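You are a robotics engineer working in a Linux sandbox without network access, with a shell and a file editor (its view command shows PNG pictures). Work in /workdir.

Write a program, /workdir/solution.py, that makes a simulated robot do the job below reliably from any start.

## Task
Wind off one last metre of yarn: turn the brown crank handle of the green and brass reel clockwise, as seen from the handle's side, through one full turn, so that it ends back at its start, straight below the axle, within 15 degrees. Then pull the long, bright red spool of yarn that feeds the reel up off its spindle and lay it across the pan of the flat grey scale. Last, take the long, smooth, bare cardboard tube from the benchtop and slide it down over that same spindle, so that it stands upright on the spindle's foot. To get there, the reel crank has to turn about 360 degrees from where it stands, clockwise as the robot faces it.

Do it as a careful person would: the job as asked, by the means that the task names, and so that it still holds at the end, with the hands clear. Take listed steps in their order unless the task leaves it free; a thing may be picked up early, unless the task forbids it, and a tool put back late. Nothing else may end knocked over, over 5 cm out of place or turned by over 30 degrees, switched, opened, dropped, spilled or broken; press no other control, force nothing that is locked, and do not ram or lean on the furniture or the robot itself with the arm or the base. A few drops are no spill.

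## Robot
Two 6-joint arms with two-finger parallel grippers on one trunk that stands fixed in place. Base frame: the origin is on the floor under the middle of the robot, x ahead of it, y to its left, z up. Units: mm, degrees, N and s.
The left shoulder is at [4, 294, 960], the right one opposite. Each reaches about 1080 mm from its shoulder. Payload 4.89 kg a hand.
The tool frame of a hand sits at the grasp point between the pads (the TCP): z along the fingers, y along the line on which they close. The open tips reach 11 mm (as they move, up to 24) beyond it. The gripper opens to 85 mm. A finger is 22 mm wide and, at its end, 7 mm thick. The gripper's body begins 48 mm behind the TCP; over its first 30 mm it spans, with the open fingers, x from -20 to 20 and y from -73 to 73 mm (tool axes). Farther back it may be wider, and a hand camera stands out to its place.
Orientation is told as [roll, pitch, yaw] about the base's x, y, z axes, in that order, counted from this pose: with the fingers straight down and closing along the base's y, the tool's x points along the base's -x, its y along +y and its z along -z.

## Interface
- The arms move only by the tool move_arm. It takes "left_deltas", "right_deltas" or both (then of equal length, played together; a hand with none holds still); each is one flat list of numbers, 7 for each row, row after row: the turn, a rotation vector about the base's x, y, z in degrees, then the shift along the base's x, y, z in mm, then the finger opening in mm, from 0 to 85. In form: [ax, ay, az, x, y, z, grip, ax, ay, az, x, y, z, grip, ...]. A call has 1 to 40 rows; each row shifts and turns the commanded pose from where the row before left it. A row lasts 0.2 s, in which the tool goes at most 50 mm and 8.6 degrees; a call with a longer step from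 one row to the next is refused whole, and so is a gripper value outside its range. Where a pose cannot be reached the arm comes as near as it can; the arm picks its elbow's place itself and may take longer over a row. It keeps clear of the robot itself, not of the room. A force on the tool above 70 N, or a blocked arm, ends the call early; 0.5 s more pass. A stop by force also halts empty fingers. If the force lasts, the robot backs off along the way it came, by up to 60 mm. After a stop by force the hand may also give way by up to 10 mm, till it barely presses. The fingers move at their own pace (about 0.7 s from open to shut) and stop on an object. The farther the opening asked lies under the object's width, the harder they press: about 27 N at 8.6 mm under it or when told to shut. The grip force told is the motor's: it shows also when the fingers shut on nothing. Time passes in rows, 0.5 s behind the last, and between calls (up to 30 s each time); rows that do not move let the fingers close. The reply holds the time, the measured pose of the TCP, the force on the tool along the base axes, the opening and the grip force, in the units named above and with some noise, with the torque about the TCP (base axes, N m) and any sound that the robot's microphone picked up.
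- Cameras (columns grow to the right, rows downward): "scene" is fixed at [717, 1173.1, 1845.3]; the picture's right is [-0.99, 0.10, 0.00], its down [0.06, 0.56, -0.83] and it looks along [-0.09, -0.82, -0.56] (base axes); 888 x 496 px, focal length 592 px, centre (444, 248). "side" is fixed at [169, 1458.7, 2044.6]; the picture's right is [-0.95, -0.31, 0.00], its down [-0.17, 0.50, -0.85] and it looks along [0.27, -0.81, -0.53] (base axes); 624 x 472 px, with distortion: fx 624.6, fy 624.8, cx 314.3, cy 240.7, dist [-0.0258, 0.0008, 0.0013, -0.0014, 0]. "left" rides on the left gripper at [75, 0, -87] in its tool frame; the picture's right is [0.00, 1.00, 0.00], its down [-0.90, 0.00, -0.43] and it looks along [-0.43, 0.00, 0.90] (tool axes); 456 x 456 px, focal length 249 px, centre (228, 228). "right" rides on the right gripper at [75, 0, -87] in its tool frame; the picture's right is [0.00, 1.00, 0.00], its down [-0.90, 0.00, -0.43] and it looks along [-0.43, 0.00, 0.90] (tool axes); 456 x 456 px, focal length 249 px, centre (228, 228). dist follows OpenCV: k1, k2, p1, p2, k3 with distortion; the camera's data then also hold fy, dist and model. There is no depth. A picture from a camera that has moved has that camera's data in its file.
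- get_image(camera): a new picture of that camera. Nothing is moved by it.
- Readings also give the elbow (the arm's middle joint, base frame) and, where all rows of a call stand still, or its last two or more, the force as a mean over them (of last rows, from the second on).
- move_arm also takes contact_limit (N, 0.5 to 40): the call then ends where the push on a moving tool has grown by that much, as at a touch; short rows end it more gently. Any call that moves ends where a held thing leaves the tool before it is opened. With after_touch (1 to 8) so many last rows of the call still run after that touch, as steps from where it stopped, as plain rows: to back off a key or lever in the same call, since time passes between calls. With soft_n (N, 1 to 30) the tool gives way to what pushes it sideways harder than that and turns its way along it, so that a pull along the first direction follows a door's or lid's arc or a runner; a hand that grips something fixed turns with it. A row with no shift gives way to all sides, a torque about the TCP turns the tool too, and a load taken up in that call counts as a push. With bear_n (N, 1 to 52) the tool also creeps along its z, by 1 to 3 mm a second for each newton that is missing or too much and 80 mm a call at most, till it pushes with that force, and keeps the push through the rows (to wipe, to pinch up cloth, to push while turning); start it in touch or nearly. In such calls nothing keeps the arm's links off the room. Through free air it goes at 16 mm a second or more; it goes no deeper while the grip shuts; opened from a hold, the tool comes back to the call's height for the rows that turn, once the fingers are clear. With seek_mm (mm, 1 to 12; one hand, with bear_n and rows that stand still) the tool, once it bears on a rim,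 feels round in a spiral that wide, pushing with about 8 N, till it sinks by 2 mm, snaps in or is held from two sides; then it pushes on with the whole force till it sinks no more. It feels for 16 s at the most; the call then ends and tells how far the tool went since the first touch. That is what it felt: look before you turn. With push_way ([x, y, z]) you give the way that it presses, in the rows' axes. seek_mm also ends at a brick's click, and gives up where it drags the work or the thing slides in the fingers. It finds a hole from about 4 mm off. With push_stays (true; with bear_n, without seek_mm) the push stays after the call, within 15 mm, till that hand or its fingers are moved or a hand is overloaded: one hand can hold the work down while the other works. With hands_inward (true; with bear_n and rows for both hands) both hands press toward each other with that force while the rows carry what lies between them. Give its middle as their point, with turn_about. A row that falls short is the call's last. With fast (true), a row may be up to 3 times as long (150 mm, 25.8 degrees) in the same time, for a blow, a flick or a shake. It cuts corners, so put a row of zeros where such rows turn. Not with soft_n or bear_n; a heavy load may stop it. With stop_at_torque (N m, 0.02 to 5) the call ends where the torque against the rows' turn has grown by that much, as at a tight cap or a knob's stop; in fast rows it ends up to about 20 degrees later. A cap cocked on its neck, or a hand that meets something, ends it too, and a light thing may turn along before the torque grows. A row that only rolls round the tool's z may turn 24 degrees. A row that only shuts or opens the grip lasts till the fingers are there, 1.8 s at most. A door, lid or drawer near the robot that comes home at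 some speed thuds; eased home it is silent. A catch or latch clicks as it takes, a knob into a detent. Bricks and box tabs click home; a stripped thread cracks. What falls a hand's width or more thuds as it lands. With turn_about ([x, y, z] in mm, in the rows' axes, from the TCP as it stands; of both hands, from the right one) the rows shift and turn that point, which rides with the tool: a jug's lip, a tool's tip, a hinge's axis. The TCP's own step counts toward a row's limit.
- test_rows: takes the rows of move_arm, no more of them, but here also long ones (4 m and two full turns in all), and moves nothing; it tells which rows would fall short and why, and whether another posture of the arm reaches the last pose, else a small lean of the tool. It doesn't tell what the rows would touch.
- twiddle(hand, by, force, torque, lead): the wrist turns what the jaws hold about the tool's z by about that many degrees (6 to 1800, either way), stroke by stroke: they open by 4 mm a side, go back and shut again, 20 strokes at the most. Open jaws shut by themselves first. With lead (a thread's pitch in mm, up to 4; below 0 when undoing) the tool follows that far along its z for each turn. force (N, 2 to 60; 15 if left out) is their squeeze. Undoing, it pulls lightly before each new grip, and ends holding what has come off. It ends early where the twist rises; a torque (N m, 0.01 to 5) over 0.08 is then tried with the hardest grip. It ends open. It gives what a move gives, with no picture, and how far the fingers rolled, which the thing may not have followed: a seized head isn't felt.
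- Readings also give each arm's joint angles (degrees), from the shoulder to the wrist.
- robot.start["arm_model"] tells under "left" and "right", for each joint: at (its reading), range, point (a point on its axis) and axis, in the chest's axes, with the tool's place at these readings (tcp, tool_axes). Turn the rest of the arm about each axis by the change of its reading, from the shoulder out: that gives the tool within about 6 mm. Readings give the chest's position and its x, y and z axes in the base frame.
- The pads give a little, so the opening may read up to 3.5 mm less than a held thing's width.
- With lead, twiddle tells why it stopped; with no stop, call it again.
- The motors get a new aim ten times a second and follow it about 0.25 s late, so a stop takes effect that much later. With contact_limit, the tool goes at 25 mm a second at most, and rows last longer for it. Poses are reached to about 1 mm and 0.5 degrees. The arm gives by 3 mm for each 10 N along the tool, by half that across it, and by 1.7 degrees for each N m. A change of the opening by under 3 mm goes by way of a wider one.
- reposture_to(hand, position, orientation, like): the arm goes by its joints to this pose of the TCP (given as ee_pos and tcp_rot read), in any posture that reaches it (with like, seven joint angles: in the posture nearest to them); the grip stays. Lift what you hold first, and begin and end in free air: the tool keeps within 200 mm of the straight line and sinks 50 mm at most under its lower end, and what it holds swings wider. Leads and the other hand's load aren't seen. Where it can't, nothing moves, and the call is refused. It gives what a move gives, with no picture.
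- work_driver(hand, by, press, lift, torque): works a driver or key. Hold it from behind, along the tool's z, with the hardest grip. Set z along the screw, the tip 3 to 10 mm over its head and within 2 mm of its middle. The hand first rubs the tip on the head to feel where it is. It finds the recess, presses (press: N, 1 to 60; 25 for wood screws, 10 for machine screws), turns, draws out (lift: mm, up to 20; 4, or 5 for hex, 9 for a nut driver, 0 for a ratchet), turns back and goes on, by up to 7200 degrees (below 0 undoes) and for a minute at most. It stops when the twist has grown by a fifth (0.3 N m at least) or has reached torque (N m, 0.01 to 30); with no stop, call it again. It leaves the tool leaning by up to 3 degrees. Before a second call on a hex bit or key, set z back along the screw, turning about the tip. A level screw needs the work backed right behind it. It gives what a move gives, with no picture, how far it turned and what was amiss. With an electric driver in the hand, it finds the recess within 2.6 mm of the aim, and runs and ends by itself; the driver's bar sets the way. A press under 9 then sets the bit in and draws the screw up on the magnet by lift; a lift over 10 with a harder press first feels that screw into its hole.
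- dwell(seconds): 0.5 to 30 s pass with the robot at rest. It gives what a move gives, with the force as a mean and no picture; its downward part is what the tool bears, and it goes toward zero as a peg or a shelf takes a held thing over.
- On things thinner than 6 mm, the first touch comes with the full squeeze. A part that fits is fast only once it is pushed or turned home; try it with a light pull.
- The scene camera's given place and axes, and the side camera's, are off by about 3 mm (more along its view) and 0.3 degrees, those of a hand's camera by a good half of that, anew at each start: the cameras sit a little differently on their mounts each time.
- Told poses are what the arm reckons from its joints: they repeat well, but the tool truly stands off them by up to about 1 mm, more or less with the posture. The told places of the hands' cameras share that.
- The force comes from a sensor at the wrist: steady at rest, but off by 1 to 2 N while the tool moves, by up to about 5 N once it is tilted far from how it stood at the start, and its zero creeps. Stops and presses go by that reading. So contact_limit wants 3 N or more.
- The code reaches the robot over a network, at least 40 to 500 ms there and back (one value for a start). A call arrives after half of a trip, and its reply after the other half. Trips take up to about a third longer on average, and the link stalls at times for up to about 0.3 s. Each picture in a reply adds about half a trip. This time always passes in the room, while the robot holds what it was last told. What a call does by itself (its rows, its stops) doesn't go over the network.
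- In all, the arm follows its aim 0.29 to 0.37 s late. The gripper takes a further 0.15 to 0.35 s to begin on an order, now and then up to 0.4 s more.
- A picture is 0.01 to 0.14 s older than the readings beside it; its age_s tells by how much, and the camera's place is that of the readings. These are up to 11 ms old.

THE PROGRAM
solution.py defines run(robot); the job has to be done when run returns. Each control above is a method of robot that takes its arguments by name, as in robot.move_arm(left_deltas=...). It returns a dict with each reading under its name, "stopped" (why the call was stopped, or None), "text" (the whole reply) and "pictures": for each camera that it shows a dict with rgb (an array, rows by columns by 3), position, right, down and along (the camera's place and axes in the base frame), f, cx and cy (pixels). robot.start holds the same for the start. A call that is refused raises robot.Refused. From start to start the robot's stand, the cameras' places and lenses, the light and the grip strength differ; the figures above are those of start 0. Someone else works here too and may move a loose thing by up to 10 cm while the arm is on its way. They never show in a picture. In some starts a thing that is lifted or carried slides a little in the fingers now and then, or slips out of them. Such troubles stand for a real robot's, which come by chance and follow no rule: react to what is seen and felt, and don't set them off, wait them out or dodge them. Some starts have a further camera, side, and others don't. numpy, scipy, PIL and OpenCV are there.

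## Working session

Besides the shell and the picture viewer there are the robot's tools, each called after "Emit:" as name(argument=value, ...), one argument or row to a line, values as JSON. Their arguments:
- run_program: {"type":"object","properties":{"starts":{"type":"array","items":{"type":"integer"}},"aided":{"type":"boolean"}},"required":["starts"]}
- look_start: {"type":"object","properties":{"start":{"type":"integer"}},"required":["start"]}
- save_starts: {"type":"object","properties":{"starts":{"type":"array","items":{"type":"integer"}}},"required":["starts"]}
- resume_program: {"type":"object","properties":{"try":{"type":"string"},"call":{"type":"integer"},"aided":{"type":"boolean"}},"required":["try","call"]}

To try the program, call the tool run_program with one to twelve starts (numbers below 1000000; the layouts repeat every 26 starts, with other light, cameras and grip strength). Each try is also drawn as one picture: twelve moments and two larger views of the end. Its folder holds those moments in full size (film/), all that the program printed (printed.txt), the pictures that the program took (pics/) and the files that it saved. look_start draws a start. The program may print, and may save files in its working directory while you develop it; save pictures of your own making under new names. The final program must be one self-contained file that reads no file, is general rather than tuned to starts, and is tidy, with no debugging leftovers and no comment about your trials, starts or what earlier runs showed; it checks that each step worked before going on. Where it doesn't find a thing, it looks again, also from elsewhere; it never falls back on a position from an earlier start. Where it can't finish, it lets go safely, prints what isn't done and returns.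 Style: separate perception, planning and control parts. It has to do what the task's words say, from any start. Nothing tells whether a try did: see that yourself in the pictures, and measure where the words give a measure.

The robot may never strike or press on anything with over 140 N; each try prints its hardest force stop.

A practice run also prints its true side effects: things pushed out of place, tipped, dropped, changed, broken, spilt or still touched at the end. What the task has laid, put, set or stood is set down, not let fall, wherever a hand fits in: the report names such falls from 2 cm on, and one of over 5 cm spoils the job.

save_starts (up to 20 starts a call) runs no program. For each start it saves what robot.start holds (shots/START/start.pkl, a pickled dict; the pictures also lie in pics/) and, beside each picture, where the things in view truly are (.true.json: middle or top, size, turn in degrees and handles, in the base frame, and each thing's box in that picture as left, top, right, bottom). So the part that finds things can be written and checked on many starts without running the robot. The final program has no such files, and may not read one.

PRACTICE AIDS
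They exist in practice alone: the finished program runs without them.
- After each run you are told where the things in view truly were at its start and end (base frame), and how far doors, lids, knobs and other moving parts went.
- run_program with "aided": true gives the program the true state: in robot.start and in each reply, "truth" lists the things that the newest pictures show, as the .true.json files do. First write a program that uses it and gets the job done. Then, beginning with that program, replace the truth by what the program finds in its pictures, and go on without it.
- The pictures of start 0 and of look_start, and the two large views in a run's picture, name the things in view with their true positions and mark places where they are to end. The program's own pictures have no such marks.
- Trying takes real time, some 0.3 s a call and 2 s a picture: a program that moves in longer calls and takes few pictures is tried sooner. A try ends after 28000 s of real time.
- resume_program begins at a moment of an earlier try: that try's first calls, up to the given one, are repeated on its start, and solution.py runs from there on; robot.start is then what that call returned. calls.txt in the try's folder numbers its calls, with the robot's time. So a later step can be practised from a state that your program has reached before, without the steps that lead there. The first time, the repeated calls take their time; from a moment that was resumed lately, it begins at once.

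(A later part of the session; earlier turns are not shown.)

Emit:
run_program(
  starts=[0,1,2,3,5,6,7,8],
  aided=true,
)

```text
start 0: the program ran to its end; ended at 122 s after 72 calls; force stops 0; side effects: none; picture: runs/006_start0/film.png
truly, at the start (base frame, mm): reel crank middle [827.0, -370.0, 1079.0], turned to 0.0 degrees (shut 0.0, open 360.0); threaded madder yarn cop middle [850.0, -40.0, 1018.0], turned -90.0 degrees; yarn scale pan top [808.0, 351.0, 868.0], turned -86.0 degrees; empty paper tube middle [650.0, -90.0, 864.0], turned 90.0 degrees; wrap reel middle [850.0, -255.0, 1045.0], turned -90.0 degrees
truly, at the end (base frame, mm): reel crank middle [827.0, -370.0, 1079.0], turned to 359.3 degrees (shut 0.0, open 360.0); threaded madder yarn cop middle [828.0, 294.0, 894.0], turned -125.0 degrees; yarn scale pan top [808.0, 351.0, 868.0], turned -86.0 degrees; empty paper tube middle [849.0, -39.0, 1018.0], turned -39.0 degrees; wrap reel middle [850.0, -255.0, 1045.0], turned -90.0 degrees; stapler arm middle [911.0, 150.0, 891.0], turned to -0.0 degrees (shut 0.0, open 9.0); lint roller drum middle [808.0, 201.0, 876.0], turned to -0.0 degrees (shut 0.0, open 360.0); lint roller middle [752.0, 201.0, 876.0], turned 0.0 degrees; wad of wool waste middle [560.0, 35.0, 857.0], turned -90.0 degrees; stapler middle [910.0, 150.0, 866.0], turned 10.0 degrees; wad of wool waste middle [500.0, 15.0, 857.0], turned -40.0 degrees; yarn scale tare button middle [708.0, 289.0, 869.0], slid to -0.0 (shut 0.0, open 2.0); wad of wool waste middle [445.0, 45.0, 857.0], turned 10.0 degrees; yarn scale middle [790.0, 350.0, 859.0], turned -86.0 degrees; heather yarn ball middle [1087.0, 243.0, 895.0], turned 70.0 degrees
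truly, parts that move: reel crank turns from 0 (shut) to 360 (open) degrees: 0 at the start, -0.2 to 359.3 on the way, 359.3 at the end; left bench drawer slides from 0 (shut) to 330 (open) mm: 0 at the start, 0 to 0 on the way, 0 at the end; metre pointer turns from 0 (shut) to 360 (open) degrees: 0 at the start, 0 to 9 on the way, 9 at the end; stapler arm turns from 0 (shut) to 9 (open) degrees: -0 at the start, -0 to -0 on the way, -0 at the end; lint roller drum turns from 0 (shut) to 360 (open) degrees: -0 at the start, -0 to -0 on the way, -0 at the end; yarn scale tare button slides from 0 (shut) to 2 (open) mm: -0 at the start, -0 to -0 on the way, -0 at the end
he tool changed by as much as was asked; the c []
 l 87.3 [ 0.1 -0.1  0.4] F [0.8, -0.5, 0.5] gap 58.3 0.3  []
 l 88.9 [ 0.1 -0.1  0.5] F [1.3, -0.7, 0.4] gap 85.3 0.0  []
 l 90.8 [-0.4 -0.2  0.1] F [0.9, -1.7, 0.6] gap 85.3 0.0  []
   PIC laid  |  cop [828. 294. 894.] yaw -125.0 tilt 90 | tube [650. -90. 864.] yaw 90.0 tilt 90 | cale [790. 350. 859.] yaw -86.0 tilt 0
 l 94.2 [-1.1 -0.5  0.3] F [0.2, -0.1, -0.3] gap 85.3 0.1  []
   PIC tube  |  cop [828. 294. 894.] yaw -125.0 tilt 90 | tube [650. -90. 864.] yaw 90.0 tilt 90
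   PIC tube  |  cop [828. 294. 894.] yaw -125.0 tilt 90 | tube [650. -90. 864.] yaw 90.0 tilt 90
 l 97.2 [-0.9 -0.2 -0.4] F [-0.6, -1.5, 1.3] gap 60.5 0.1  []
   PIC tube_hover  |  cop [828. 294. 894.] yaw -125.0 tilt 90 | tube [650. -90. 864.] yaw 90.0 tilt 90
 l 98.4 [-0.8 -0.3 -0.1] F [-0.6, -1.3, 1.2] gap 60.5 0.1  []
down l 102.2 [-0.6 -0.1  2.7] F [-0.1, -1.3, 1.9] gap 60.5 0.1 stopped in row 7 (left hand): the force on the tool changed by as much as was asked; the c []
   PIC tube_at  |  cop [828. 294. 894.] yaw -125.0 tilt 90 | tube [650. -90. 864.] yaw 90.0 tilt 90
tube grip l 104.7 [-0.3 -1.   4.2] F [-2.0, -2.4, 10.3] gap 26.6 26.7  []
lift l 106.1 [-0.5  0.3 -0.3] F [-0.2, -1.2, 0.6] gap 26.6 26.0  []
   PIC tube_held  |  cop [828. 294. 894.] yaw -125.0 tilt 90 | tube [649. -89. 957.] yaw 171.0 tilt 91 inhand [-3. -0. 12.]
turn l 109.9 [-1.  -0.2 -0.3] F [-2.5, 3.5, -2.4] gap 26.6 26.5  []
 l 111.4 [-0.2 -0.2 -0.8] F [-1.8, 3.2, -2.1] gap 26.3 26.7  []
   PIC tube_over  |  cop [828. 294. 894.] yaw -125.0 tilt 90 | tube [ 854.  -43. 1151.] yaw -39.0 tilt 1 inhand [-2. -0. 11.]
   PIC tube_over  |  cop [828. 294. 894.] yaw -125.0 tilt 90 | tube [ 854.  -43. 1151.] yaw -39.0 tilt 1 inhand [-2. -0. 11.]
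insert l 118.3 [-1.9  0.4 11.9] F [-4.2, 6.0, -1.5] gap 26.3 26.9 stopped in row 29 (left hand): the force on the tool changed by as much as was asked; the  []
   PIC tube_in  |  cop [828. 294. 894.] yaw -125.0 tilt 90 | tube [ 853.  -43. 1018.] yaw -39.0 tilt 3 inhand [-1. -1. 12.] | cale [790. 350. 859.] yaw -86.0 tilt 0
 l 120.1 [ 1.2 -1.  -0.2] F [-2.2, 3.5, -2.3] gap 60.1 0.0  []
 l 121.6 [ 1.3 -0.9  0.1] F [-1.5, 3.0, -1.6] gap 60.1 0.0  []
   PIC tube_on  |  cop [828. 294. 894.] yaw -125.0 tilt 90 | tube [ 849.  -39. 1018.] yaw -39.0 tilt 0 | cale [790. 350. 859.] yaw -86.0 tilt 0
   PIC tube_on  |  cop [828. 294. 894.] yaw -125.0 tilt 90 | tube [ 849.  -39. 1018.] yaw -39.0 tilt 0 | cale [790. 350. 859.] yaw -86.0 tilt 0

start 1: the program ran to its end; ended at 123 s after 72 calls; force stops 0; side effects: none; picture: runs/006_start1/film.png
truly, at the start (base frame, mm): reel crank middle [677.0, -270.0, 1079.0], turned to 0.0 degrees (shut 0.0, open 360.0); threaded madder yarn cop middle [700.0, 60.0, 1018.0], turned -90.0 degrees; yarn scale pan top [658.0, 451.0, 868.0], turned -86.0 degrees; empty paper tube middle [500.0, 10.0, 864.0], turned 90.0 degrees; wrap reel middle [700.0, -155.0, 1045.0], turned -90.0 degrees
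truly, at the end (base frame, mm): reel crank middle [677.0, -270.0, 1079.0], turned to 359.4 degrees (shut 0.0, open 360.0); threaded madder yarn cop middle [666.0, 445.0, 893.0], turned -125.0 degrees; yarn scale pan top [658.0, 451.0, 868.0], turned -86.0 degrees; empty paper tube middle [699.0, 61.0, 1018.0], turned -25.0 degrees; wrap reel middle [700.0, -155.0, 1045.0], turned -90.0 degrees; stapler arm middle [761.0, 250.0, 891.0], turned to -0.0 degrees (shut 0.0, open 9.0); lint roller drum middle [658.0, 301.0, 876.0], turned to -0.0 degrees (shut 0.0, open 360.0); lint roller middle [602.0, 301.0, 876.0], turned 0.0 degrees; wad of wool waste middle [410.0, 135.0, 857.0], turned -90.0 degrees; stapler middle [760.0, 250.0, 866.0], turned 10.0 degrees; wad of wool waste middle [350.0, 115.0, 857.0], turned -40.0 degrees; yarn scale tare button middle [558.0, 389.0, 869.0], slid to -0.0 (shut 0.0, open 2.0); wad of wool waste middle [295.0, 145.0, 857.0], turned 10.0 degrees; yarn scale middle [640.0, 450.0, 859.0], turned -86.0 degrees; heather yarn ball middle [937.0, 343.0, 895.0], turned 70.0 degrees
truly, parts that move: reel crank turns from 0 (shut) to 360 (open) degrees: 0 at the start, 0 to 359.4 on the way, 359.4 at the end; metre pointer turns from 0 (shut) to 360 (open) degrees: 0 at the start, 0 to 9 on the way, 9 at the end; stapler arm turns from 0 (shut) to 9 (open) degrees: -0 at the start, -0 to -0 on the way, -0 at the end; lint roller drum turns from 0 (shut) to 360 (open) degrees: -0 at the start, -0 to -0 on the way, -0 at the end; yarn scale tare button slides from 0 (shut) to 2 (open) mm: -0 at the start, -0 to -0 on the way, -0 at the end
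tool changed by as much as was asked; the c []
 l 87.5 [0.  0.  0.1] F [-0.4, -1.0, 0.1] gap 58.5 0.1  []
 l 89.2 [ 0.2 -0.9  0.2] F [-0.7, -1.2, 0.6] gap 85.3 0.1  []
 l 90.9 [ 0.5 -0.1  0.3] F [-0.3, -0.8, -0.8] gap 85.3 0.1  []
   PIC laid  |  cop [666. 445. 893.] yaw -125.0 tilt 90 | tube [500.  10. 864.] yaw 90.0 tilt 90 | cale [640. 450. 859.] yaw -86.0 tilt 0
 l 94.4 [-0.9 -0.9 -0.2] F [-0.2, -0.2, -0.5] gap 85.3 0.0  []
   PIC tube  |  cop [666. 445. 893.] yaw -125.0 tilt 90 | tube [500.  10. 864.] yaw 90.0 tilt 90
   PIC tube  |  cop [666. 445. 893.] yaw -125.0 tilt 90 | tube [500.  10. 864.] yaw 90.0 tilt 90
 l 97.7 [ 0.1 -0.7 -0.2] F [-0.7, -0.5, -0.2] gap 60.5 0.1  []
   PIC tube_hover  |  cop [666. 445. 893.] yaw -125.0 tilt 90 | tube [500.  10. 864.] yaw 90.0 tilt 90
 l 99.0 [-0.1 -1.  -0.2] F [-0.4, -0.3, -0.3] gap 60.5 0.1  []
down l 102.9 [ 0.  -0.5  2.6] F [-0.9, -0.6, 1.4] gap 60.5 1.0 stopped in row 7 (left hand): the force on the tool changed by as much as was asked; the c []
   PIC tube_at  |  cop [666. 445. 893.] yaw -125.0 tilt 90 | tube [500.  10. 864.] yaw 90.0 tilt 90
tube grip l 104.9 [-0.2 -1.2  4.2] F [-0.9, -0.6, 11.8] gap 26.9 39.0  []
lift l 106.3 [-0.5  0.6 -0.1] F [-0.5, 0.8, -1.1] gap 26.9 38.8  []
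   PIC tube_held  |  cop [666. 445. 893.] yaw -125.0 tilt 90 | tube [500.  12. 958.] yaw 17.0 tilt 92 inhand [-2.  1. 12.]
turn l 110.3 [-1.1  0.4 -0.3] F [-1.1, 0.9, -3.0] gap 26.9 38.3  []
 l 111.8 [-0.8  0.  -0.4] F [-1.9, 1.1, -2.9] gap 26.9 39.4  []
   PIC tube_over  |  cop [666. 445. 893.] yaw -125.0 tilt 90 | tube [ 704.   57. 1151.] yaw -25.0 tilt 2 inhand [-1. -0. 12.]
   PIC tube_over  |  cop [666. 445. 893.] yaw -125.0 tilt 90 | tube [ 705.   57. 1151.] yaw -25.0 tilt 2 inhand [-2.  0. 12.]
insert l 118.8 [-2.   1.2 11.8] F [-4.6, 3.5, -0.8] gap 26.9 38.7 stopped in row 29 (left hand): the force on the tool changed by as much as was asked; the  []
   PIC tube_in  |  cop [666. 445. 893.] yaw -125.0 tilt 90 | tube [ 703.   58. 1018.] yaw -24.0 tilt 2 inhand [-1. -0. 12.] | cale [640. 450. 859.] yaw -86.0 tilt 0
 l 121.0 [-0.1  0.1  0.1] F [-1.3, 1.4, -1.9] gap 59.8 0.1  []
 l 122.6 [ 1.4 -1.   0. ] F [-0.9, 0.9, -2.1] gap 59.8 0.0  []
   PIC tube_on  |  cop [666. 445. 893.] yaw -125.0 tilt 90 | tube [ 699.   61. 1018.] yaw -25.0 tilt 0 | cale [640. 450. 859.] yaw -86.0 tilt 0
   PIC tube_on  |  cop [666. 445. 893.] yaw -125.0 tilt 90 | tube [ 699.   61. 1018.] yaw -25.0 tilt 0 | cale [640. 450. 859.] yaw -86.0 tilt 0

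start 2: the program ran to its end; ended at 114 s after 72 calls; force stops 0; side effects: none; picture: runs/006_start2/film.png
truly, at the start (base frame, mm): reel crank middle [727.0, -270.0, 1079.0], turned to 0.0 degrees (shut 0.0, open 360.0); threaded madder yarn cop middle [750.0, 60.0, 1018.0], turned -90.0 degrees; yarn scale pan top [708.0, 451.0, 868.0], turned -86.0 degrees; empty paper tube middle [550.0, 10.0, 864.0], turned 90.0 degrees; wrap reel middle [750.0, -155.0, 1045.0], turned -90.0 degrees
truly, at the end (base frame, mm): reel crank middle [727.0, -270.0, 1079.0], turned to 359.5 degrees (shut 0.0, open 360.0); threaded madder yarn cop middle [716.0, 446.0, 894.0], turned -125.0 degrees; yarn scale pan top [708.0, 451.0, 868.0], turned -86.0 degrees; empty paper tube middle [748.0, 61.0, 1018.0], turned -34.0 degrees; wrap reel middle [750.0, -155.0, 1045.0], turned -90.0 degrees; stapler arm middle [811.0, 250.0, 891.0], turned to -0.0 degrees (shut 0.0, open 9.0); lint roller drum middle [708.0, 301.0, 876.0], turned to -0.0 degrees (shut 0.0, open 360.0); lint roller middle [652.0, 301.0, 876.0], turned 0.0 degrees; wad of wool waste middle [460.0, 135.0, 857.0], turned -90.0 degrees; stapler middle [810.0, 250.0, 866.0], turned 10.0 degrees; metre pointer middle [622.0, -347.0, 1013.0], turned to 9.0 degrees (shut 0.0, open 360.0); wad of wool waste middle [400.0, 115.0, 857.0], turned -40.0 degrees; yarn scale tare button middle [608.0, 389.0, 869.0], slid to -0.0 (shut 0.0, open 2.0); wad of wool waste middle [345.0, 145.0, 857.0], turned 10.0 degrees; yarn scale middle [690.0, 450.0, 859.0], turned -86.0 degrees; heather yarn ball middle [987.0, 343.0, 895.0], turned 70.0 degrees
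truly, parts that move: reel crank turns from 0 (shut) to 360 (open) degrees: 0 at the start, -0.2 to 359.6 on the way, 359.5 at the end; metre pointer turns from 0 (shut) to 360 (open) degrees: 0 at the start, 0 to 9 on the way, 9 at the end; left bench drawer slides from 0 (shut) to 330 (open) mm: 0 at the start, 0 to 0 on the way, 0 at the end; stapler arm turns from 0 (shut) to 9 (open) degrees: -0 at the start, -0 to -0 on the way, -0 at the end; lint roller drum turns from 0 (shut) to 360 (open) degrees: -0 at the start, -0 to -0 on the way, -0 at the end; yarn scale tare button slides from 0 (shut) to 2 (open) mm: -0 at the start, -0 to -0 on the way, -0 at the end
 0.5] F [0.5, -0.7, -1.4] gap 33.3 24.7  []
set l 78.8 [-0.7 -0.1 12.9] F [0.0, -0.8, -0.8] gap 33.3 25.6 stopped in row 8 (left hand): the force on the tool changed by as much as was asked; the c []
 l 80.4 [0. 0. 0.] F [0.5, -0.6, -0.2] gap 58.0 0.2  []
 l 81.9 [0. 0. 0.] F [0.4, -0.6, 0.0] gap 85.1 0.0  []
 l 83.5 [0.6 0.  0.1] F [0.0, -0.5, -0.2] gap 85.1 0.0  []
   PIC laid  |  cop [716. 446. 894.] yaw -125.0 tilt 90 | tube [550.  10. 864.] yaw 90.0 tilt 90 | cale [690. 450. 859.] yaw -86.0 tilt 0
 l 86.8 [ 0.1 -0.3  0.1] F [-0.3, 0.0, -0.6] gap 85.1 0.0  []
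   PIC tube  |  cop [716. 446. 894.] yaw -125.0 tilt 90 | tube [550.  10. 864.] yaw 90.0 tilt 90
   PIC tube  |  cop [716. 446. 894.] yaw -125.0 tilt 90 | tube [550.  10. 864.] yaw 90.0 tilt 90
 l 89.6 [0.6 0.2 0.8] F [0.0, -0.7, -0.5] gap 59.9 0.1  []
   PIC tube_hover  |  cop [716. 446. 894.] yaw -125.0 tilt 90 | tube [550.  10. 864.] yaw 90.0 tilt 90
 l 90.7 [ 0.4 -0.1  0.7] F [0.2, -0.9, -0.6] gap 59.9 0.1  []
down l 94.3 [ 0.7 -0.1  2.3] F [0.7, -0.5, 2.1] gap 59.9 0.0  []
   PIC tube_at  |  cop [716. 446. 894.] yaw -125.0 tilt 90 | tube [550.  10. 864.] yaw 90.0 tilt 90
tube grip l 97.1 [ 0.8 -1.6  6.4] F [-0.5, -1.9, 12.1] gap 26.9 28.7  []
lift l 98.4 [ 1.  -0.2  0.3] F [0.3, -0.9, -1.0] gap 26.9 28.7  []
   PIC tube_held  |  cop [716. 446. 894.] yaw -125.0 tilt 90 | tube [551.  12. 958.] yaw 158.0 tilt 90 inhand [-1.  0. 13.]
turn l 102.1 [-0.2 -0.2  0.9] F [-1.1, 0.4, -1.4] gap 26.9 29.0  []
 l 103.5 [-0.1  0.   0.2] F [-0.9, 0.3, -1.3] gap 26.9 28.8  []
   PIC tube_over  |  cop [716. 446. 894.] yaw -125.0 tilt 90 | tube [ 756.   57. 1152.] yaw -34.0 tilt 1 inhand [-2.  0. 12.]
   PIC tube_over  |  cop [716. 446. 894.] yaw -125.0 tilt 90 | tube [ 756.   57. 1152.] yaw -34.0 tilt 1 inhand [-2.  0. 12.]
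insert l 109.9 [-1.9  0.3 17.9] F [-7.2, 0.9, -5.7] gap 26.9 29.1 stopped in row 27 (left hand): the force on the tool changed by as much as was asked; the  []
   PIC tube_in  |  cop [716. 446. 894.] yaw -125.0 tilt 90 | tube [ 754.   58. 1025.] yaw -34.0 tilt 3 inhand [-2.  1. 12.]
 l 111.8 [-0.4  0.1  0. ] F [-0.7, 0.4, -1.0] gap 60.5 0.0  []
 l 113.2 [ 2.4 -0.5  2. ] F [-0.6, -0.2, -1.3] gap 60.5 0.0  []
   PIC tube_on  |  cop [716. 446. 894.] yaw -125.0 tilt 90 | tube [ 748.   61. 1018.] yaw -34.0 tilt 0 | cale [690. 450. 859.] yaw -86.0 tilt 0
   PIC tube_on  |  cop [716. 446. 894.] yaw -125.0 tilt 90 | tube [ 748.   61. 1018.] yaw -34.0 tilt 0 | cale [690. 450. 859.] yaw -86.0 tilt 0

start 3: the program ran to its end; ended at 112 s after 72 calls; force stops 0; side effects: none; picture: runs/006_start3/film.png
truly, at the start (base frame, mm): reel crank middle [777.0, -320.0, 1079.0], turned to 0.0 degrees (shut 0.0, open 360.0); threaded madder yarn cop middle [800.0, 10.0, 1018.0], turned -90.0 degrees; yarn scale pan top [758.0, 401.0, 868.0], turned -86.0 degrees; empty paper tube middle [600.0, -40.0, 864.0], turned 90.0 degrees; wrap reel middle [800.0, -205.0, 1045.0], turned -90.0 degrees
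truly, at the end (base frame, mm): reel crank middle [777.0, -320.0, 1079.0], turned to 360.0 degrees (shut 0.0, open 360.0); threaded madder yarn cop middle [767.0, 394.0, 894.0], turned -125.0 degrees; yarn scale pan top [758.0, 401.0, 868.0], turned -86.0 degrees; empty paper tube middle [799.0, 11.0, 1018.0], turned -38.0 degrees; wrap reel middle [800.0, -205.0, 1045.0], turned -90.0 degrees; stapler arm middle [861.0, 200.0, 891.0], turned to -0.0 degrees (shut 0.0, open 9.0); lint roller drum middle [758.0, 251.0, 876.0], turned to -0.0 degrees (shut 0.0, open 360.0); lint roller middle [702.0, 251.0, 876.0], turned 0.0 degrees; wad of wool waste middle [510.0, 85.0, 857.0], turned -90.0 degrees; stapler middle [860.0, 200.0, 866.0], turned 10.0 degrees; wad of wool waste middle [450.0, 65.0, 857.0], turned -40.0 degrees; yarn scale tare button middle [658.0, 339.0, 869.0], slid to -0.0 (shut 0.0, open 2.0); wad of wool waste middle [395.0, 95.0, 857.0], turned 10.0 degrees; yarn scale middle [740.0, 400.0, 859.0], turned -86.0 degrees; heather yarn ball middle [1037.0, 293.0, 895.0], turned 70.0 degrees
truly, parts that move: reel crank turns from 0 (shut) to 360 (open) degrees: 0 at the start, -0.5 to 360.1 on the way, 360 at the end; left bench drawer slides from 0 (shut) to 330 (open) mm: 0 at the start, 0 to 0 on the way, 0 at the end; metre pointer turns from 0 (shut) to 360 (open) degrees: 0 at the start, 0 to 9 on the way, 9 at the end; stapler arm turns from 0 (shut) to 9 (open) degrees: -0 at the start, -0 to -0 on the way, -0 at the end; lint roller drum turns from 0 (shut) to 360 (open) degrees: -0 at the start, -0 to -0 on the way, -0 at the end; yarn scale tare button slides from 0 (shut) to 2 (open) mm: -0 at the start, -0 to -0 on the way, -0 at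 the end
ow 8 (left hand): the force on the tool changed by as much as was asked; the c []
 l 79.4 [0. 0. 0.] F [0.9, 0.0, 0.7] gap 58.0 0.1  []
 l 80.8 [-0.1  0.   0. ] F [0.6, 0.3, 0.7] gap 84.8 0.0  []
 l 82.3 [ 0.7 -0.3 -0.1] F [0.2, 0.8, 0.0] gap 84.8 0.0  []
   PIC laid  |  cop [767. 394. 894.] yaw -125.0 tilt 90 | tube [600. -40. 864.] yaw 90.0 tilt 90 | cale [740. 400. 859.] yaw -86.0 tilt 0
 l 85.8 [0.4 0.7 0.6] F [0.4, 0.5, 0.4] gap 84.8 0.0  []
   PIC tube  |  cop [767. 394. 894.] yaw -125.0 tilt 90 | tube [600. -40. 864.] yaw 90.0 tilt 90
   PIC tube  |  cop [767. 394. 894.] yaw -125.0 tilt 90 | tube [600. -40. 864.] yaw 90.0 tilt 90
 l 88.6 [0.  1.  0.7] F [0.5, 0.3, 1.4] gap 60.1 0.1  []
   PIC tube_hover  |  cop [767. 394. 894.] yaw -125.0 tilt 90 | tube [600. -40. 864.] yaw 90.0 tilt 90
 l 89.7 [0.1 1.  0.6] F [0.3, 0.4, 1.3] gap 60.1 0.0  []
down l 93.5 [0.5 1.1 2.7] F [0.9, 0.1, 2.1] gap 60.1 0.5 stopped in row 7 (left hand): the force on the tool changed by as much as was asked; the c []
   PIC tube_at  |  cop [767. 394. 894.] yaw -125.0 tilt 90 | tube [600. -40. 864.] yaw 90.0 tilt 90
tube grip l 95.2 [-0.2 -1.2  4. ] F [-1.6, -0.3, 10.2] gap 27.3 24.9  []
lift l 96.5 [ 0.1  0.4 -0.6] F [1.1, -0.1, 0.4] gap 26.8 24.5  []
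   PIC tube_held  |  cop [767. 394. 894.] yaw -125.0 tilt 90 | tube [600. -40. 958.] yaw 168.0 tilt 91 inhand [-3. -0. 10.]
turn l 100.2 [-0.6  0.5 -0.3] F [0.4, -1.8, -0.3] gap 26.8 25.0  []
 l 101.6 [-0.9 -0.2 -0.1] F [-0.2, -1.5, -0.7] gap 26.8 24.8  []
   PIC tube_over  |  cop [767. 394. 894.] yaw -125.0 tilt 90 | tube [ 805.    6. 1152.] yaw -35.0 tilt 1 inhand [-3. -0. 13.]
   PIC tube_over  |  cop [767. 394. 894.] yaw -125.0 tilt 90 | tube [ 804.    6. 1152.] yaw -35.0 tilt 1 inhand [-2. -1. 12.]
insert l 108.5 [-1.9  1.3 10.7] F [-2.2, -0.3, 0.2] gap 26.8 24.8 stopped in row 29 (left hand): the force on the tool changed by as much as was asked; the  []
   PIC tube_in  |  cop [767. 394. 894.] yaw -125.0 tilt 90 | tube [ 804.    7. 1019.] yaw -35.0 tilt 3 inhand [-4. -1. 12.] | cale [740. 400. 859.] yaw -86.0 tilt 0
 l 110.2 [ 1.4 -1.9  0.2] F [0.2, -1.7, -0.3] gap 60.3 0.0  []
 l 111.6 [ 1.3 -1.1 -0.6] F [0.8, -2.3, -0.5] gap 60.3 0.1  []
   PIC tube_on  |  cop [767. 394. 894.] yaw -125.0 tilt 90 | tube [ 799.   11. 1018.] yaw -38.0 tilt 0 | cale [740. 400. 859.] yaw -86.0 tilt 0
   PIC tube_on  |  cop [767. 394. 894.] yaw -125.0 tilt 90 | tube [ 799.   11. 1018.] yaw -38.0 tilt 0 | cale [740. 400. 859.] yaw -86.0 tilt 0

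start 5: the program ran to its end; ended at 126 s after 72 calls; force stops 0; side effects: none; picture: runs/006_start5/film.png
truly, at the start (base frame, mm): reel crank middle [827.0, -370.0, 1079.0], turned to 0.0 degrees (shut 0.0, open 360.0); threaded madder yarn cop middle [850.0, -40.0, 1018.0], turned -90.0 degrees; yarn scale pan top [808.0, 351.0, 868.0], turned -86.0 degrees; empty paper tube middle [650.0, -90.0, 864.0], turned 90.0 degrees; wrap reel middle [850.0, -255.0, 1045.0], turned -90.0 degrees
truly, at the end (base frame, mm): reel crank middle [827.0, -370.0, 1079.0], turned to 359.1 degrees (shut 0.0, open 360.0); threaded madder yarn cop middle [826.0, 296.0, 894.0], turned -124.0 degrees; yarn scale pan top [808.0, 351.0, 868.0], turned -86.0 degrees; empty paper tube middle [848.0, -40.0, 1018.0], turned -19.0 degrees; wrap reel middle [850.0, -255.0, 1045.0], turned -90.0 degrees; stapler arm middle [911.0, 150.0, 891.0], turned to -0.0 degrees (shut 0.0, open 9.0); lint roller drum middle [808.0, 201.0, 876.0], turned to -0.0 degrees (shut 0.0, open 360.0); lint roller middle [752.0, 201.0, 876.0], turned 0.0 degrees; wad of wool waste middle [560.0, 35.0, 857.0], turned -90.0 degrees; stapler middle [910.0, 150.0, 866.0], turned 10.0 degrees; wad of wool waste middle [500.0, 15.0, 857.0], turned -40.0 degrees; yarn scale tare button middle [708.0, 289.0, 869.0], slid to -0.0 (shut 0.0, open 2.0); wad of wool waste middle [445.0, 45.0, 857.0], turned 10.0 degrees; yarn scale middle [790.0, 350.0, 859.0], turned -86.0 degrees; heather yarn ball middle [1087.0, 243.0, 895.0], turned 70.0 degrees
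truly, parts that move: reel crank turns from 0 (shut) to 360 (open) degrees: 0 at the start, -0.1 to 359.1 on the way, 359.1 at the end; left bench drawer slides from 0 (shut) to 330 (open) mm: 0 at the start, 0 to 0 on the way, 0 at the end; metre pointer turns from 0 (shut) to 360 (open) degrees: 0 at the start, 0 to 9 on the way, 9 at the end; stapler arm turns from 0 (shut) to 9 (open) degrees: -0 at the start, -0 to -0 on the way, -0 at the end; lint roller drum turns from 0 (shut) to 360 (open) degrees: -0 at the start, -0 to -0 on the way, -0 at the end; yarn scale tare button slides from 0 (shut) to 2 (open) mm: -0 at the start, -0 to -0 on the way, -0 at the end
 [  7.3 -42.2  35.9] F [-0.3, -0.9, -0.7] gap 32.8 27.3 stopped in row 5 (left hand): the force on the tool changed by as much as was asked; the c []
 l 88.8 [ 0.1 -0.3  0.5] F [-0.8, -1.6, 1.3] gap 58.1 0.9  []
 l 90.5 [ 0.1 -0.3  0.5] F [-0.7, -0.3, 0.2] gap 84.7 0.1  []
 l 92.2 [ 0.3 -0.6 -0.4] F [0.0, -0.5, -0.6] gap 84.7 0.1  []
   PIC laid  |  cop [826. 296. 894.] yaw -124.0 tilt 90 | tube [650. -90. 864.] yaw 90.0 tilt 90 | cale [790. 350. 859.] yaw -86.0 tilt 0
 l 95.8 [ 0.4 -0.5 -0.2] F [0.1, -0.3, 0.6] gap 84.7 0.0  []
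   PIC tube  |  cop [826. 296. 894.] yaw -124.0 tilt 90 | tube [650. -90. 864.] yaw 90.0 tilt 90
   PIC tube  |  cop [826. 296. 894.] yaw -124.0 tilt 90 | tube [650. -90. 864.] yaw 90.0 tilt 90
 l 99.2 [ 0.4 -0.4 -0.4] F [0.0, -0.7, 0.7] gap 60.1 0.1  []
   PIC tube_hover  |  cop [826. 296. 894.] yaw -124.0 tilt 90 | tube [650. -90. 864.] yaw 90.0 tilt 90
 l 100.7 [ 0.2 -0.4 -0.3] F [0.2, -0.4, 0.6] gap 60.1 0.1  []
down l 104.4 [ 0.  -0.1  1.4] F [0.2, 0.2, 4.7] gap 60.1 0.4  []
   PIC tube_at  |  cop [826. 296. 894.] yaw -124.0 tilt 90 | tube [650. -90. 864.] yaw 90.0 tilt 90
tube grip l 107.2 [-0.3 -1.5  5.8] F [-1.0, -4.5, 12.8] gap 26.8 28.8  []
lift l 108.9 [ 0.1  0.2 -0.6] F [-0.5, -0.2, -0.6] gap 26.8 28.7  []
   PIC tube_held  |  cop [826. 296. 894.] yaw -124.0 tilt 90 | tube [651. -88. 958.] yaw 50.0 tilt 90 inhand [-1.  1. 12.]
turn l 112.9 [-0.5  0.4 -0.7] F [1.3, 0.1, 1.5] gap 26.8 28.2  []
 l 114.4 [ 0.   0.  -0.8] F [1.4, 1.1, 2.0] gap 26.4 27.5  []
   PIC tube_over  |  cop [826. 296. 894.] yaw -124.0 tilt 90 | tube [ 855.  -42. 1153.] yaw -22.0 tilt 2 inhand [-3.  1. 10.]
   PIC tube_over  |  cop [826. 296. 894.] yaw -124.0 tilt 90 | tube [ 855.  -42. 1153.] yaw -22.0 tilt 2 inhand [-3.  1. 10.]
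insert l 121.7 [-1.4  0.1 10. ] F [-1.1, 0.8, 3.1] gap 26.4 26.9 stopped in row 29 (left hand): the force on the tool changed by as much as was asked; the  []
   PIC tube_in  |  cop [826. 296. 894.] yaw -124.0 tilt 90 | tube [ 854.  -42. 1019.] yaw -21.0 tilt 3 inhand [-4.  1. 10.] | cale [790. 350. 859.] yaw -86.0 tilt 0
 l 123.6 [ 1.5 -0.6 -0.2] F [1.6, 0.5, 1.8] gap 60.1 0.0  []
 l 125.1 [ 1.4 -0.2 -0.2] F [2.0, 0.8, 1.7] gap 60.1 0.1  []
   PIC tube_on  |  cop [826. 296. 894.] yaw -124.0 tilt 90 | tube [ 848.  -40. 1018.] yaw -19.0 tilt 0 | cale [790. 350. 859.] yaw -86.0 tilt 0
   PIC tube_on  |  cop [826. 296. 894.] yaw -124.0 tilt 90 | tube [ 848.  -40. 1018.] yaw -19.0 tilt 0 | cale [790. 350. 859.] yaw -86.0 tilt 0

start 6: the program ran to its end; ended at 112 s after 72 calls; force stops 0; side effects: none; picture: runs/006_start6/film.png
truly, at the start (base frame, mm): reel crank middle [677.0, -270.0, 1079.0], turned to 0.0 degrees (shut 0.0, open 360.0); threaded madder yarn cop middle [700.0, 60.0, 1018.0], turned -90.0 degrees; yarn scale pan top [658.0, 451.0, 868.0], turned -86.0 degrees; empty paper tube middle [500.0, 10.0, 864.0], turned 90.0 degrees; wrap reel middle [700.0, -155.0, 1045.0], turned -90.0 degrees
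truly, at the end (base frame, mm): reel crank middle [677.0, -270.0, 1079.0], turned to 359.2 degrees (shut 0.0, open 360.0); threaded madder yarn cop middle [666.0, 446.0, 894.0], turned -125.0 degrees; yarn scale pan top [658.0, 451.0, 868.0], turned -86.0 degrees; empty paper tube middle [699.0, 60.0, 1018.0], turned -31.0 degrees; wrap reel middle [700.0, -155.0, 1045.0], turned -90.0 degrees; stapler arm middle [761.0, 250.0, 891.0], turned to -0.0 degrees (shut 0.0, open 9.0); lint roller drum middle [658.0, 301.0, 876.0], turned to -0.0 degrees (shut 0.0, open 360.0); lint roller middle [602.0, 301.0, 876.0], turned 0.0 degrees; wad of wool waste middle [410.0, 135.0, 857.0], turned -90.0 degrees; stapler middle [760.0, 250.0, 866.0], turned 10.0 degrees; wad of wool waste middle [350.0, 115.0, 857.0], turned -40.0 degrees; yarn scale tare button middle [558.0, 389.0, 869.0], slid to -0.0 (shut 0.0, open 2.0); wad of wool waste middle [295.0, 145.0, 857.0], turned 10.0 degrees; yarn scale middle [640.0, 450.0, 859.0], turned -86.0 degrees; heather yarn ball middle [937.0, 343.0, 895.0], turned 70.0 degrees
truly, parts that move: reel crank turns from 0 (shut) to 360 (open) degrees: 0 at the start, -0.2 to 359.2 on the way, 359.2 at the end; metre pointer turns from 0 (shut) to 360 (open) degrees: 0 at the start, 0 to 9 on the way, 9 at the end; stapler arm turns from 0 (shut) to 9 (open) degrees: -0 at the start, -0 to -0 on the way, -0 at the end; lint roller drum turns from 0 (shut) to 360 (open) degrees: -0 at the start, -0 to -0 on the way, -0 at the end; yarn scale tare button slides from 0 (shut) to 2 (open) mm: -0 at the start, -0 to -0 on the way, -0 at the end
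ft hand): the force on the tool changed by as much as was asked; the c []
 l 79.8 [0. 0. 0.] F [0.3, 0.9, 1.4] gap 58.0 0.1  []
 l 81.3 [0. 0. 0.] F [0.7, 0.9, 1.6] gap 85.3 0.1  []
 l 83.1 [0.6 0.  0.3] F [-0.1, 0.6, 0.8] gap 85.3 0.0  []
   PIC laid  |  cop [666. 446. 894.] yaw -125.0 tilt 90 | tube [500.  10. 864.] yaw 90.0 tilt 90 | cale [640. 450. 859.] yaw -86.0 tilt 0
 l 86.4 [-0.5 -1.2 -0.1] F [0.2, 0.6, 0.5] gap 85.3 0.0  []
   PIC tube  |  cop [666. 446. 894.] yaw -125.0 tilt 90 | tube [500.  10. 864.] yaw 90.0 tilt 90
   PIC tube  |  cop [666. 446. 894.] yaw -125.0 tilt 90 | tube [500.  10. 864.] yaw 90.0 tilt 90
 l 89.1 [ 0.2 -0.6 -0.2] F [-0.5, 0.6, 2.0] gap 60.1 0.1  []
   PIC tube_hover  |  cop [666. 446. 894.] yaw -125.0 tilt 90 | tube [500.  10. 864.] yaw 90.0 tilt 90
 l 90.2 [ 0.3 -0.5 -0.4] F [-0.2, 1.1, 1.9] gap 60.1 0.1  []
down l 93.9 [-0.1 -0.4  2.8] F [-0.2, 1.0, 2.2] gap 60.1 0.1 stopped in row 7 (left hand): the force on the tool changed by as much as was asked; the c []
   PIC tube_at  |  cop [666. 446. 894.] yaw -125.0 tilt 90 | tube [500.  10. 864.] yaw 90.0 tilt 90
tube grip l 95.6 [-0.3 -1.5  4.2] F [-2.6, 1.0, 12.1] gap 26.7 39.0  []
lift l 96.9 [-0.8 -0.3 -0.3] F [-0.3, 0.9, 0.8] gap 26.7 38.4  []
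   PIC tube_held  |  cop [666. 446. 894.] yaw -125.0 tilt 90 | tube [499.  12. 957.] yaw 24.0 tilt 90 inhand [-1. -0. 13.]
turn l 100.6 [-0.7  0.  -0.6] F [-1.3, -1.5, -0.9] gap 26.7 38.6  []
 l 102.0 [-0.2  0.2 -0.6] F [-1.4, -1.3, -0.9] gap 26.7 38.8  []
   PIC tube_over  |  cop [666. 446. 894.] yaw -125.0 tilt 90 | tube [ 706.   57. 1151.] yaw -29.0 tilt 1 inhand [-2.  0. 13.]
   PIC tube_over  |  cop [666. 446. 894.] yaw -125.0 tilt 90 | tube [ 706.   57. 1151.] yaw -29.0 tilt 0 inhand [-2.  0. 13.]
insert l 108.1 [-2.4  1.1 19.6] F [-4.2, 0.2, -5.4] gap 26.7 39.1 stopped in row 27 (left hand): the force on the tool changed by as much as was asked; the  []
   PIC tube_in  |  cop [666. 446. 894.] yaw -125.0 tilt 90 | tube [ 704.   57. 1026.] yaw -29.0 tilt 3 inhand [-3. -0. 13.] | cale [640. 450. 859.] yaw -86.0 tilt 0
 l 110.0 [-0.1  0.2  0.4] F [-2.0, -2.0, -0.5] gap 60.1 0.0  []
 l 111.4 [ 1.8 -1.2  2.3] F [-1.2, -2.1, -0.8] gap 60.1 0.0  []
   PIC tube_on  |  cop [666. 446. 894.] yaw -125.0 tilt 90 | tube [ 699.   60. 1018.] yaw -31.0 tilt 0 | cale [640. 450. 859.] yaw -86.0 tilt 0
   PIC tube_on  |  cop [666. 446. 894.] yaw -125.0 tilt 90 | tube [ 699.   60. 1018.] yaw -31.0 tilt 0 | cale [640. 450. 859.] yaw -86.0 tilt 0

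start 7: the program ran to its end; ended at 109 s after 72 calls; force stops 0; side effects: none; picture: runs/006_start7/film.png
truly, at the start (base frame, mm): reel crank middle [727.0, -270.0, 1079.0], turned to 0.0 degrees (shut 0.0, open 360.0); threaded madder yarn cop middle [750.0, 60.0, 1018.0], turned -90.0 degrees; yarn scale pan top [708.0, 451.0, 868.0], turned -86.0 degrees; empty paper tube middle [550.0, 10.0, 864.0], turned 90.0 degrees; wrap reel middle [750.0, -155.0, 1045.0], turned -90.0 degrees
truly, at the end (base frame, mm): reel crank middle [727.0, -270.0, 1079.0], turned to 359.7 degrees (shut 0.0, open 360.0); threaded madder yarn cop middle [716.0, 444.0, 894.0], turned -125.0 degrees; yarn scale pan top [708.0, 451.0, 868.0], turned -86.0 degrees; empty paper tube middle [748.0, 61.0, 1018.0], turned -32.0 degrees; wrap reel middle [750.0, -155.0, 1045.0], turned -90.0 degrees; stapler arm middle [811.0, 250.0, 891.0], turned to -0.0 degrees (shut 0.0, open 9.0); lint roller drum middle [708.0, 301.0, 876.0], turned to -0.0 degrees (shut 0.0, open 360.0); lint roller middle [652.0, 301.0, 876.0], turned 0.0 degrees; wad of wool waste middle [460.0, 135.0, 857.0], turned -90.0 degrees; stapler middle [810.0, 250.0, 866.0], turned 10.0 degrees; wad of wool waste middle [400.0, 115.0, 857.0], turned -40.0 degrees; yarn scale tare button middle [608.0, 389.0, 869.0], slid to -0.0 (shut 0.0, open 2.0); wad of wool waste middle [345.0, 145.0, 857.0], turned 10.0 degrees; yarn scale middle [690.0, 450.0, 859.0], turned -86.0 degrees; heather yarn ball middle [987.0, 343.0, 895.0], turned 70.0 degrees
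truly, parts that move: reel crank turns from 0 (shut) to 360 (open) degrees: 0 at the start, -0.2 to 359.7 on the way, 359.7 at the end; left bench drawer slides from 0 (shut) to 330 (open) mm: 0 at the start, 0 to 0 on the way, 0 at the end; metre pointer turns from 0 (shut) to 360 (open) degrees: 0 at the start, 0 to 9 on the way, 9 at the end; stapler arm turns from 0 (shut) to 9 (open) degrees: -0 at the start, -0 to -0 on the way, -0 at the end; lint roller drum turns from 0 (shut) to 360 (open) degrees: -0 at the start, -0 to -0 on the way, -0 at the end; yarn scale tare button slides from 0 (shut) to 2 (open) mm: -0 at the start, -0 to -0 on the way, -0 at the end
 hand): the force on the tool changed by as much as was asked; the c []
 l 77.8 [0. 0. 0.] F [-1.4, 0.6, 1.0] gap 57.6 0.1  []
 l 79.3 [0. 0. 0.] F [-1.6, 0.4, 1.0] gap 85.2 0.1  []
 l 80.7 [-0.2 -0.1  0. ] F [-1.6, 0.2, 0.6] gap 85.2 0.0  []
   PIC laid  |  cop [716. 444. 894.] yaw -125.0 tilt 90 | tube [550.  10. 864.] yaw 90.0 tilt 90 | cale [690. 450. 859.] yaw -86.0 tilt 0
 l 83.8 [-0.7  0.3  0.1] F [-0.6, -0.1, 0.4] gap 85.2 0.0  []
   PIC tube  |  cop [716. 444. 894.] yaw -125.0 tilt 90 | tube [550.  10. 864.] yaw 90.0 tilt 90
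   PIC tube  |  cop [716. 444. 894.] yaw -125.0 tilt 90 | tube [550.  10. 864.] yaw 90.0 tilt 90
 l 86.5 [-0.4  1.1  0.4] F [-1.4, 0.8, 0.0] gap 60.5 0.1  []
   PIC tube_hover  |  cop [716. 444. 894.] yaw -125.0 tilt 90 | tube [550.  10. 864.] yaw 90.0 tilt 90
 l 87.4 [-0.5  1.   0.5] F [-1.6, 0.2, -0.2] gap 60.5 0.0  []
down l 91.1 [0.1 0.8 2.5] F [-1.4, 0.7, 1.0] gap 60.5 0.3 stopped in row 7 (left hand): the force on the tool changed by as much as was asked; the c []
   PIC tube_at  |  cop [716. 444. 894.] yaw -125.0 tilt 90 | tube [550.  10. 864.] yaw 90.0 tilt 90
tube grip l 92.9 [-0.5 -1.1  4.2] F [-2.6, -1.5, 11.4] gap 26.9 37.0  []
lift l 94.1 [-0.4  0.4  0.5] F [-1.4, 0.1, -0.9] gap 26.9 38.1  []
   PIC tube_held  |  cop [716. 444. 894.] yaw -125.0 tilt 90 | tube [549.  11. 958.] yaw 163.0 tilt 91 inhand [-3. -1. 12.]
turn l 97.7 [-0.7  0.2 -0.4] F [1.5, -0.5, -2.5] gap 26.9 37.6  []
 l 98.9 [-0.4 -0.3  0. ] F [1.3, -1.0, -2.4] gap 26.9 38.1  []
   PIC tube_over  |  cop [716. 444. 894.] yaw -125.0 tilt 90 | tube [ 756.   56. 1152.] yaw -32.0 tilt 1 inhand [-3. -0. 13.]
   PIC tube_over  |  cop [716. 444. 894.] yaw -125.0 tilt 90 | tube [ 756.   56. 1152.] yaw -32.0 tilt 1 inhand [-3. -0. 13.]
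insert l 105.2 [-2.6  1.7 15.7] F [-2.2, 1.2, -4.5] gap 26.9 37.3 stopped in row 28 (left hand): the force on the tool changed by as much as was asked; the  []
   PIC tube_in  |  cop [716. 444. 894.] yaw -125.0 tilt 90 | tube [ 754.   57. 1023.] yaw -32.0 tilt 3 inhand [-3. -1. 13.] | cale [690. 450. 859.] yaw -86.0 tilt 0
 l 107.2 [-0.2  0.   0. ] F [1.5, -0.8, -1.9] gap 60.0 0.0  []
 l 108.6 [ 2.1 -1.4  1. ] F [2.1, -1.7, -2.0] gap 60.0 0.0  []
   PIC tube_on  |  cop [716. 444. 894.] yaw -125.0 tilt 90 | tube [ 748.   61. 1018.] yaw -32.0 tilt 0 | cale [690. 450. 859.] yaw -86.0 tilt 0
   PIC tube_on  |  cop [716. 444. 894.] yaw -125.0 tilt 90 | tube [ 748.   61. 1018.] yaw -32.0 tilt 0 | cale [690. 450. 859.] yaw -86.0 tilt 0

start 8: the program ran to its end; ended at 118 s after 72 calls; force stops 0; side effects: none; picture: runs/006_start8/film.png
truly, at the start (base frame, mm): reel crank middle [777.0, -320.0, 1079.0], turned to 0.0 degrees (shut 0.0, open 360.0); threaded madder yarn cop middle [800.0, 10.0, 1018.0], turned -90.0 degrees; yarn scale pan top [758.0, 401.0, 868.0], turned -86.0 degrees; empty paper tube middle [600.0, -40.0, 864.0], turned 90.0 degrees; wrap reel middle [800.0, -205.0, 1045.0], turned -90.0 degrees
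truly, at the end (base frame, mm): reel crank middle [777.0, -320.0, 1079.0], turned to 360.2 degrees (shut 0.0, open 360.0); threaded madder yarn cop middle [766.0, 394.0, 894.0], turned -125.0 degrees; yarn scale pan top [758.0, 401.0, 868.0], turned -86.0 degrees; empty paper tube middle [799.0, 11.0, 1018.0], turned -37.0 degrees; wrap reel middle [800.0, -205.0, 1045.0], turned -90.0 degrees; stapler arm middle [861.0, 200.0, 891.0], turned to -0.0 degrees (shut 0.0, open 9.0); lint roller drum middle [758.0, 251.0, 876.0], turned to -0.0 degrees (shut 0.0, open 360.0); lint roller middle [702.0, 251.0, 876.0], turned 0.0 degrees; wad of wool waste middle [510.0, 85.0, 857.0], turned -90.0 degrees; stapler middle [860.0, 200.0, 866.0], turned 10.0 degrees; metre pointer middle [671.0, -397.0, 1013.0], turned to 9.0 degrees (shut 0.0, open 360.0); wad of wool waste middle [450.0, 65.0, 857.0], turned -40.0 degrees; yarn scale tare button middle [658.0, 339.0, 869.0], slid to -0.0 (shut 0.0, open 2.0); wad of wool waste middle [395.0, 95.0, 857.0], turned 10.0 degrees; yarn scale middle [740.0, 400.0, 859.0], turned -86.0 degrees; heather yarn ball middle [1037.0, 293.0, 895.0], turned 70.0 degrees
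truly, parts that move: reel crank turns from 0 (shut) to 360 (open) degrees: 0 at the start, 0 to 360.2 on the way, 360.2 at the end; metre pointer turns from 0 (shut) to 360 (open) degrees: 0 at the start, 0 to 9 on the way, 9 at the end; left bench drawer slides from 0 (shut) to 330 (open) mm: 0 at the start, 0 to 0 on the way, 0 at the end; stapler arm turns from 0 (shut) to 9 (open) degrees: -0 at the start, -0 to -0 on the way, -0 at the end; lint roller drum turns from 0 (shut) to 360 (open) degrees: -0 at the start, -0 to -0 on the way, -0 at the end; yarn scale tare button slides from 0 (shut) to 2 (open) mm: -0 at the start, -0 to -0 on the way, -0 at the end
eft hand): the force on the tool changed by as much as was asked; the c []
 l 83.4 [0. 0. 0.] F [0.5, -0.9, -0.5] gap 58.0 0.1  []
 l 84.8 [0. 0. 0.] F [0.6, -1.1, -0.2] gap 84.9 0.1  []
 l 86.5 [-0.6  0.6 -0.3] F [0.6, -0.6, -1.2] gap 84.9 0.0  []
   PIC laid  |  cop [766. 394. 894.] yaw -125.0 tilt 90 | tube [600. -40. 864.] yaw 90.0 tilt 90 | cale [740. 400. 859.] yaw -86.0 tilt 0
 l 89.9 [0.  0.2 0.4] F [-0.5, 0.1, -0.4] gap 84.9 0.0  []
   PIC tube  |  cop [766. 394. 894.] yaw -125.0 tilt 90 | tube [600. -40. 864.] yaw 90.0 tilt 90
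   PIC tube  |  cop [766. 394. 894.] yaw -125.0 tilt 90 | tube [600. -40. 864.] yaw 90.0 tilt 90
 l 93.0 [-0.3  0.9  0.7] F [1.0, -0.4, -0.4] gap 60.1 0.1  []
   PIC tube_hover  |  cop [766. 394. 894.] yaw -125.0 tilt 90 | tube [600. -40. 864.] yaw 90.0 tilt 90
 l 94.2 [-0.2  1.2  0.7] F [0.7, -0.3, -0.9] gap 60.1 0.0  []
down l 98.2 [0.2 0.9 2.6] F [0.8, -0.3, 0.2] gap 60.1 0.0 stopped in row 7 (left hand): the force on the tool changed by as much as was asked; the c []
   PIC tube_at  |  cop [766. 394. 894.] yaw -125.0 tilt 90 | tube [600. -40. 864.] yaw 90.0 tilt 90
tube grip l 100.6 [-0.1 -1.5  4.2] F [-0.7, -1.6, 8.9] gap 26.7 30.7  []
lift l 102.0 [ 0.2  0.3 -0.6] F [0.8, -1.0, -1.5] gap 26.7 30.4  []
   PIC tube_held  |  cop [766. 394. 894.] yaw -125.0 tilt 90 | tube [600. -39. 957.] yaw 133.0 tilt 91 inhand [-3. -0. 12.]
turn l 105.8 [-0.9  0.7 -0.4] F [1.0, 0.8, 0.2] gap 26.7 30.8  []
 l 107.2 [-1.2 -0.3  0. ] F [0.9, 1.5, 0.1] gap 26.7 30.2  []
   PIC tube_over  |  cop [766. 394. 894.] yaw -125.0 tilt 90 | tube [ 805.    6. 1153.] yaw -34.0 tilt 1 inhand [-4. -0. 12.]
   PIC tube_over  |  cop [766. 394. 894.] yaw -125.0 tilt 90 | tube [ 805.    6. 1153.] yaw -34.0 tilt 1 inhand [-4. -0. 12.]
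insert l 114.1 [-2.   0.8 12. ] F [-1.8, 3.6, -1.1] gap 26.7 30.6 stopped in row 29 (left hand): the force on the tool changed by as much as was asked; the  []
   PIC tube_in  |  cop [766. 394. 894.] yaw -125.0 tilt 90 | tube [ 804.    7. 1020.] yaw -34.0 tilt 3 inhand [-4. -0. 12.] | cale [740. 400. 859.] yaw -86.0 tilt 0
 l 115.7 [ 1.5 -0.9  1.3] F [1.2, 1.0, -0.2] gap 60.1 0.0  []
 l 117.1 [ 1.6 -0.7  0.8] F [1.6, 1.0, 0.3] gap 60.1 0.1  []
   PIC tube_on  |  cop [766. 394. 894.] yaw -125.0 tilt 90 | tube [ 799.   11. 1018.] yaw -37.0 tilt 0 | cale [740. 400. 859.] yaw -86.0 tilt 0
   PIC tube_on  |  cop [766. 394. 894.] yaw -125.0 tilt 90 | tube [ 799.   11. 1018.] yaw -37.0 tilt 0 | cale [740. 400. 859.] yaw -86.0 tilt 0
```

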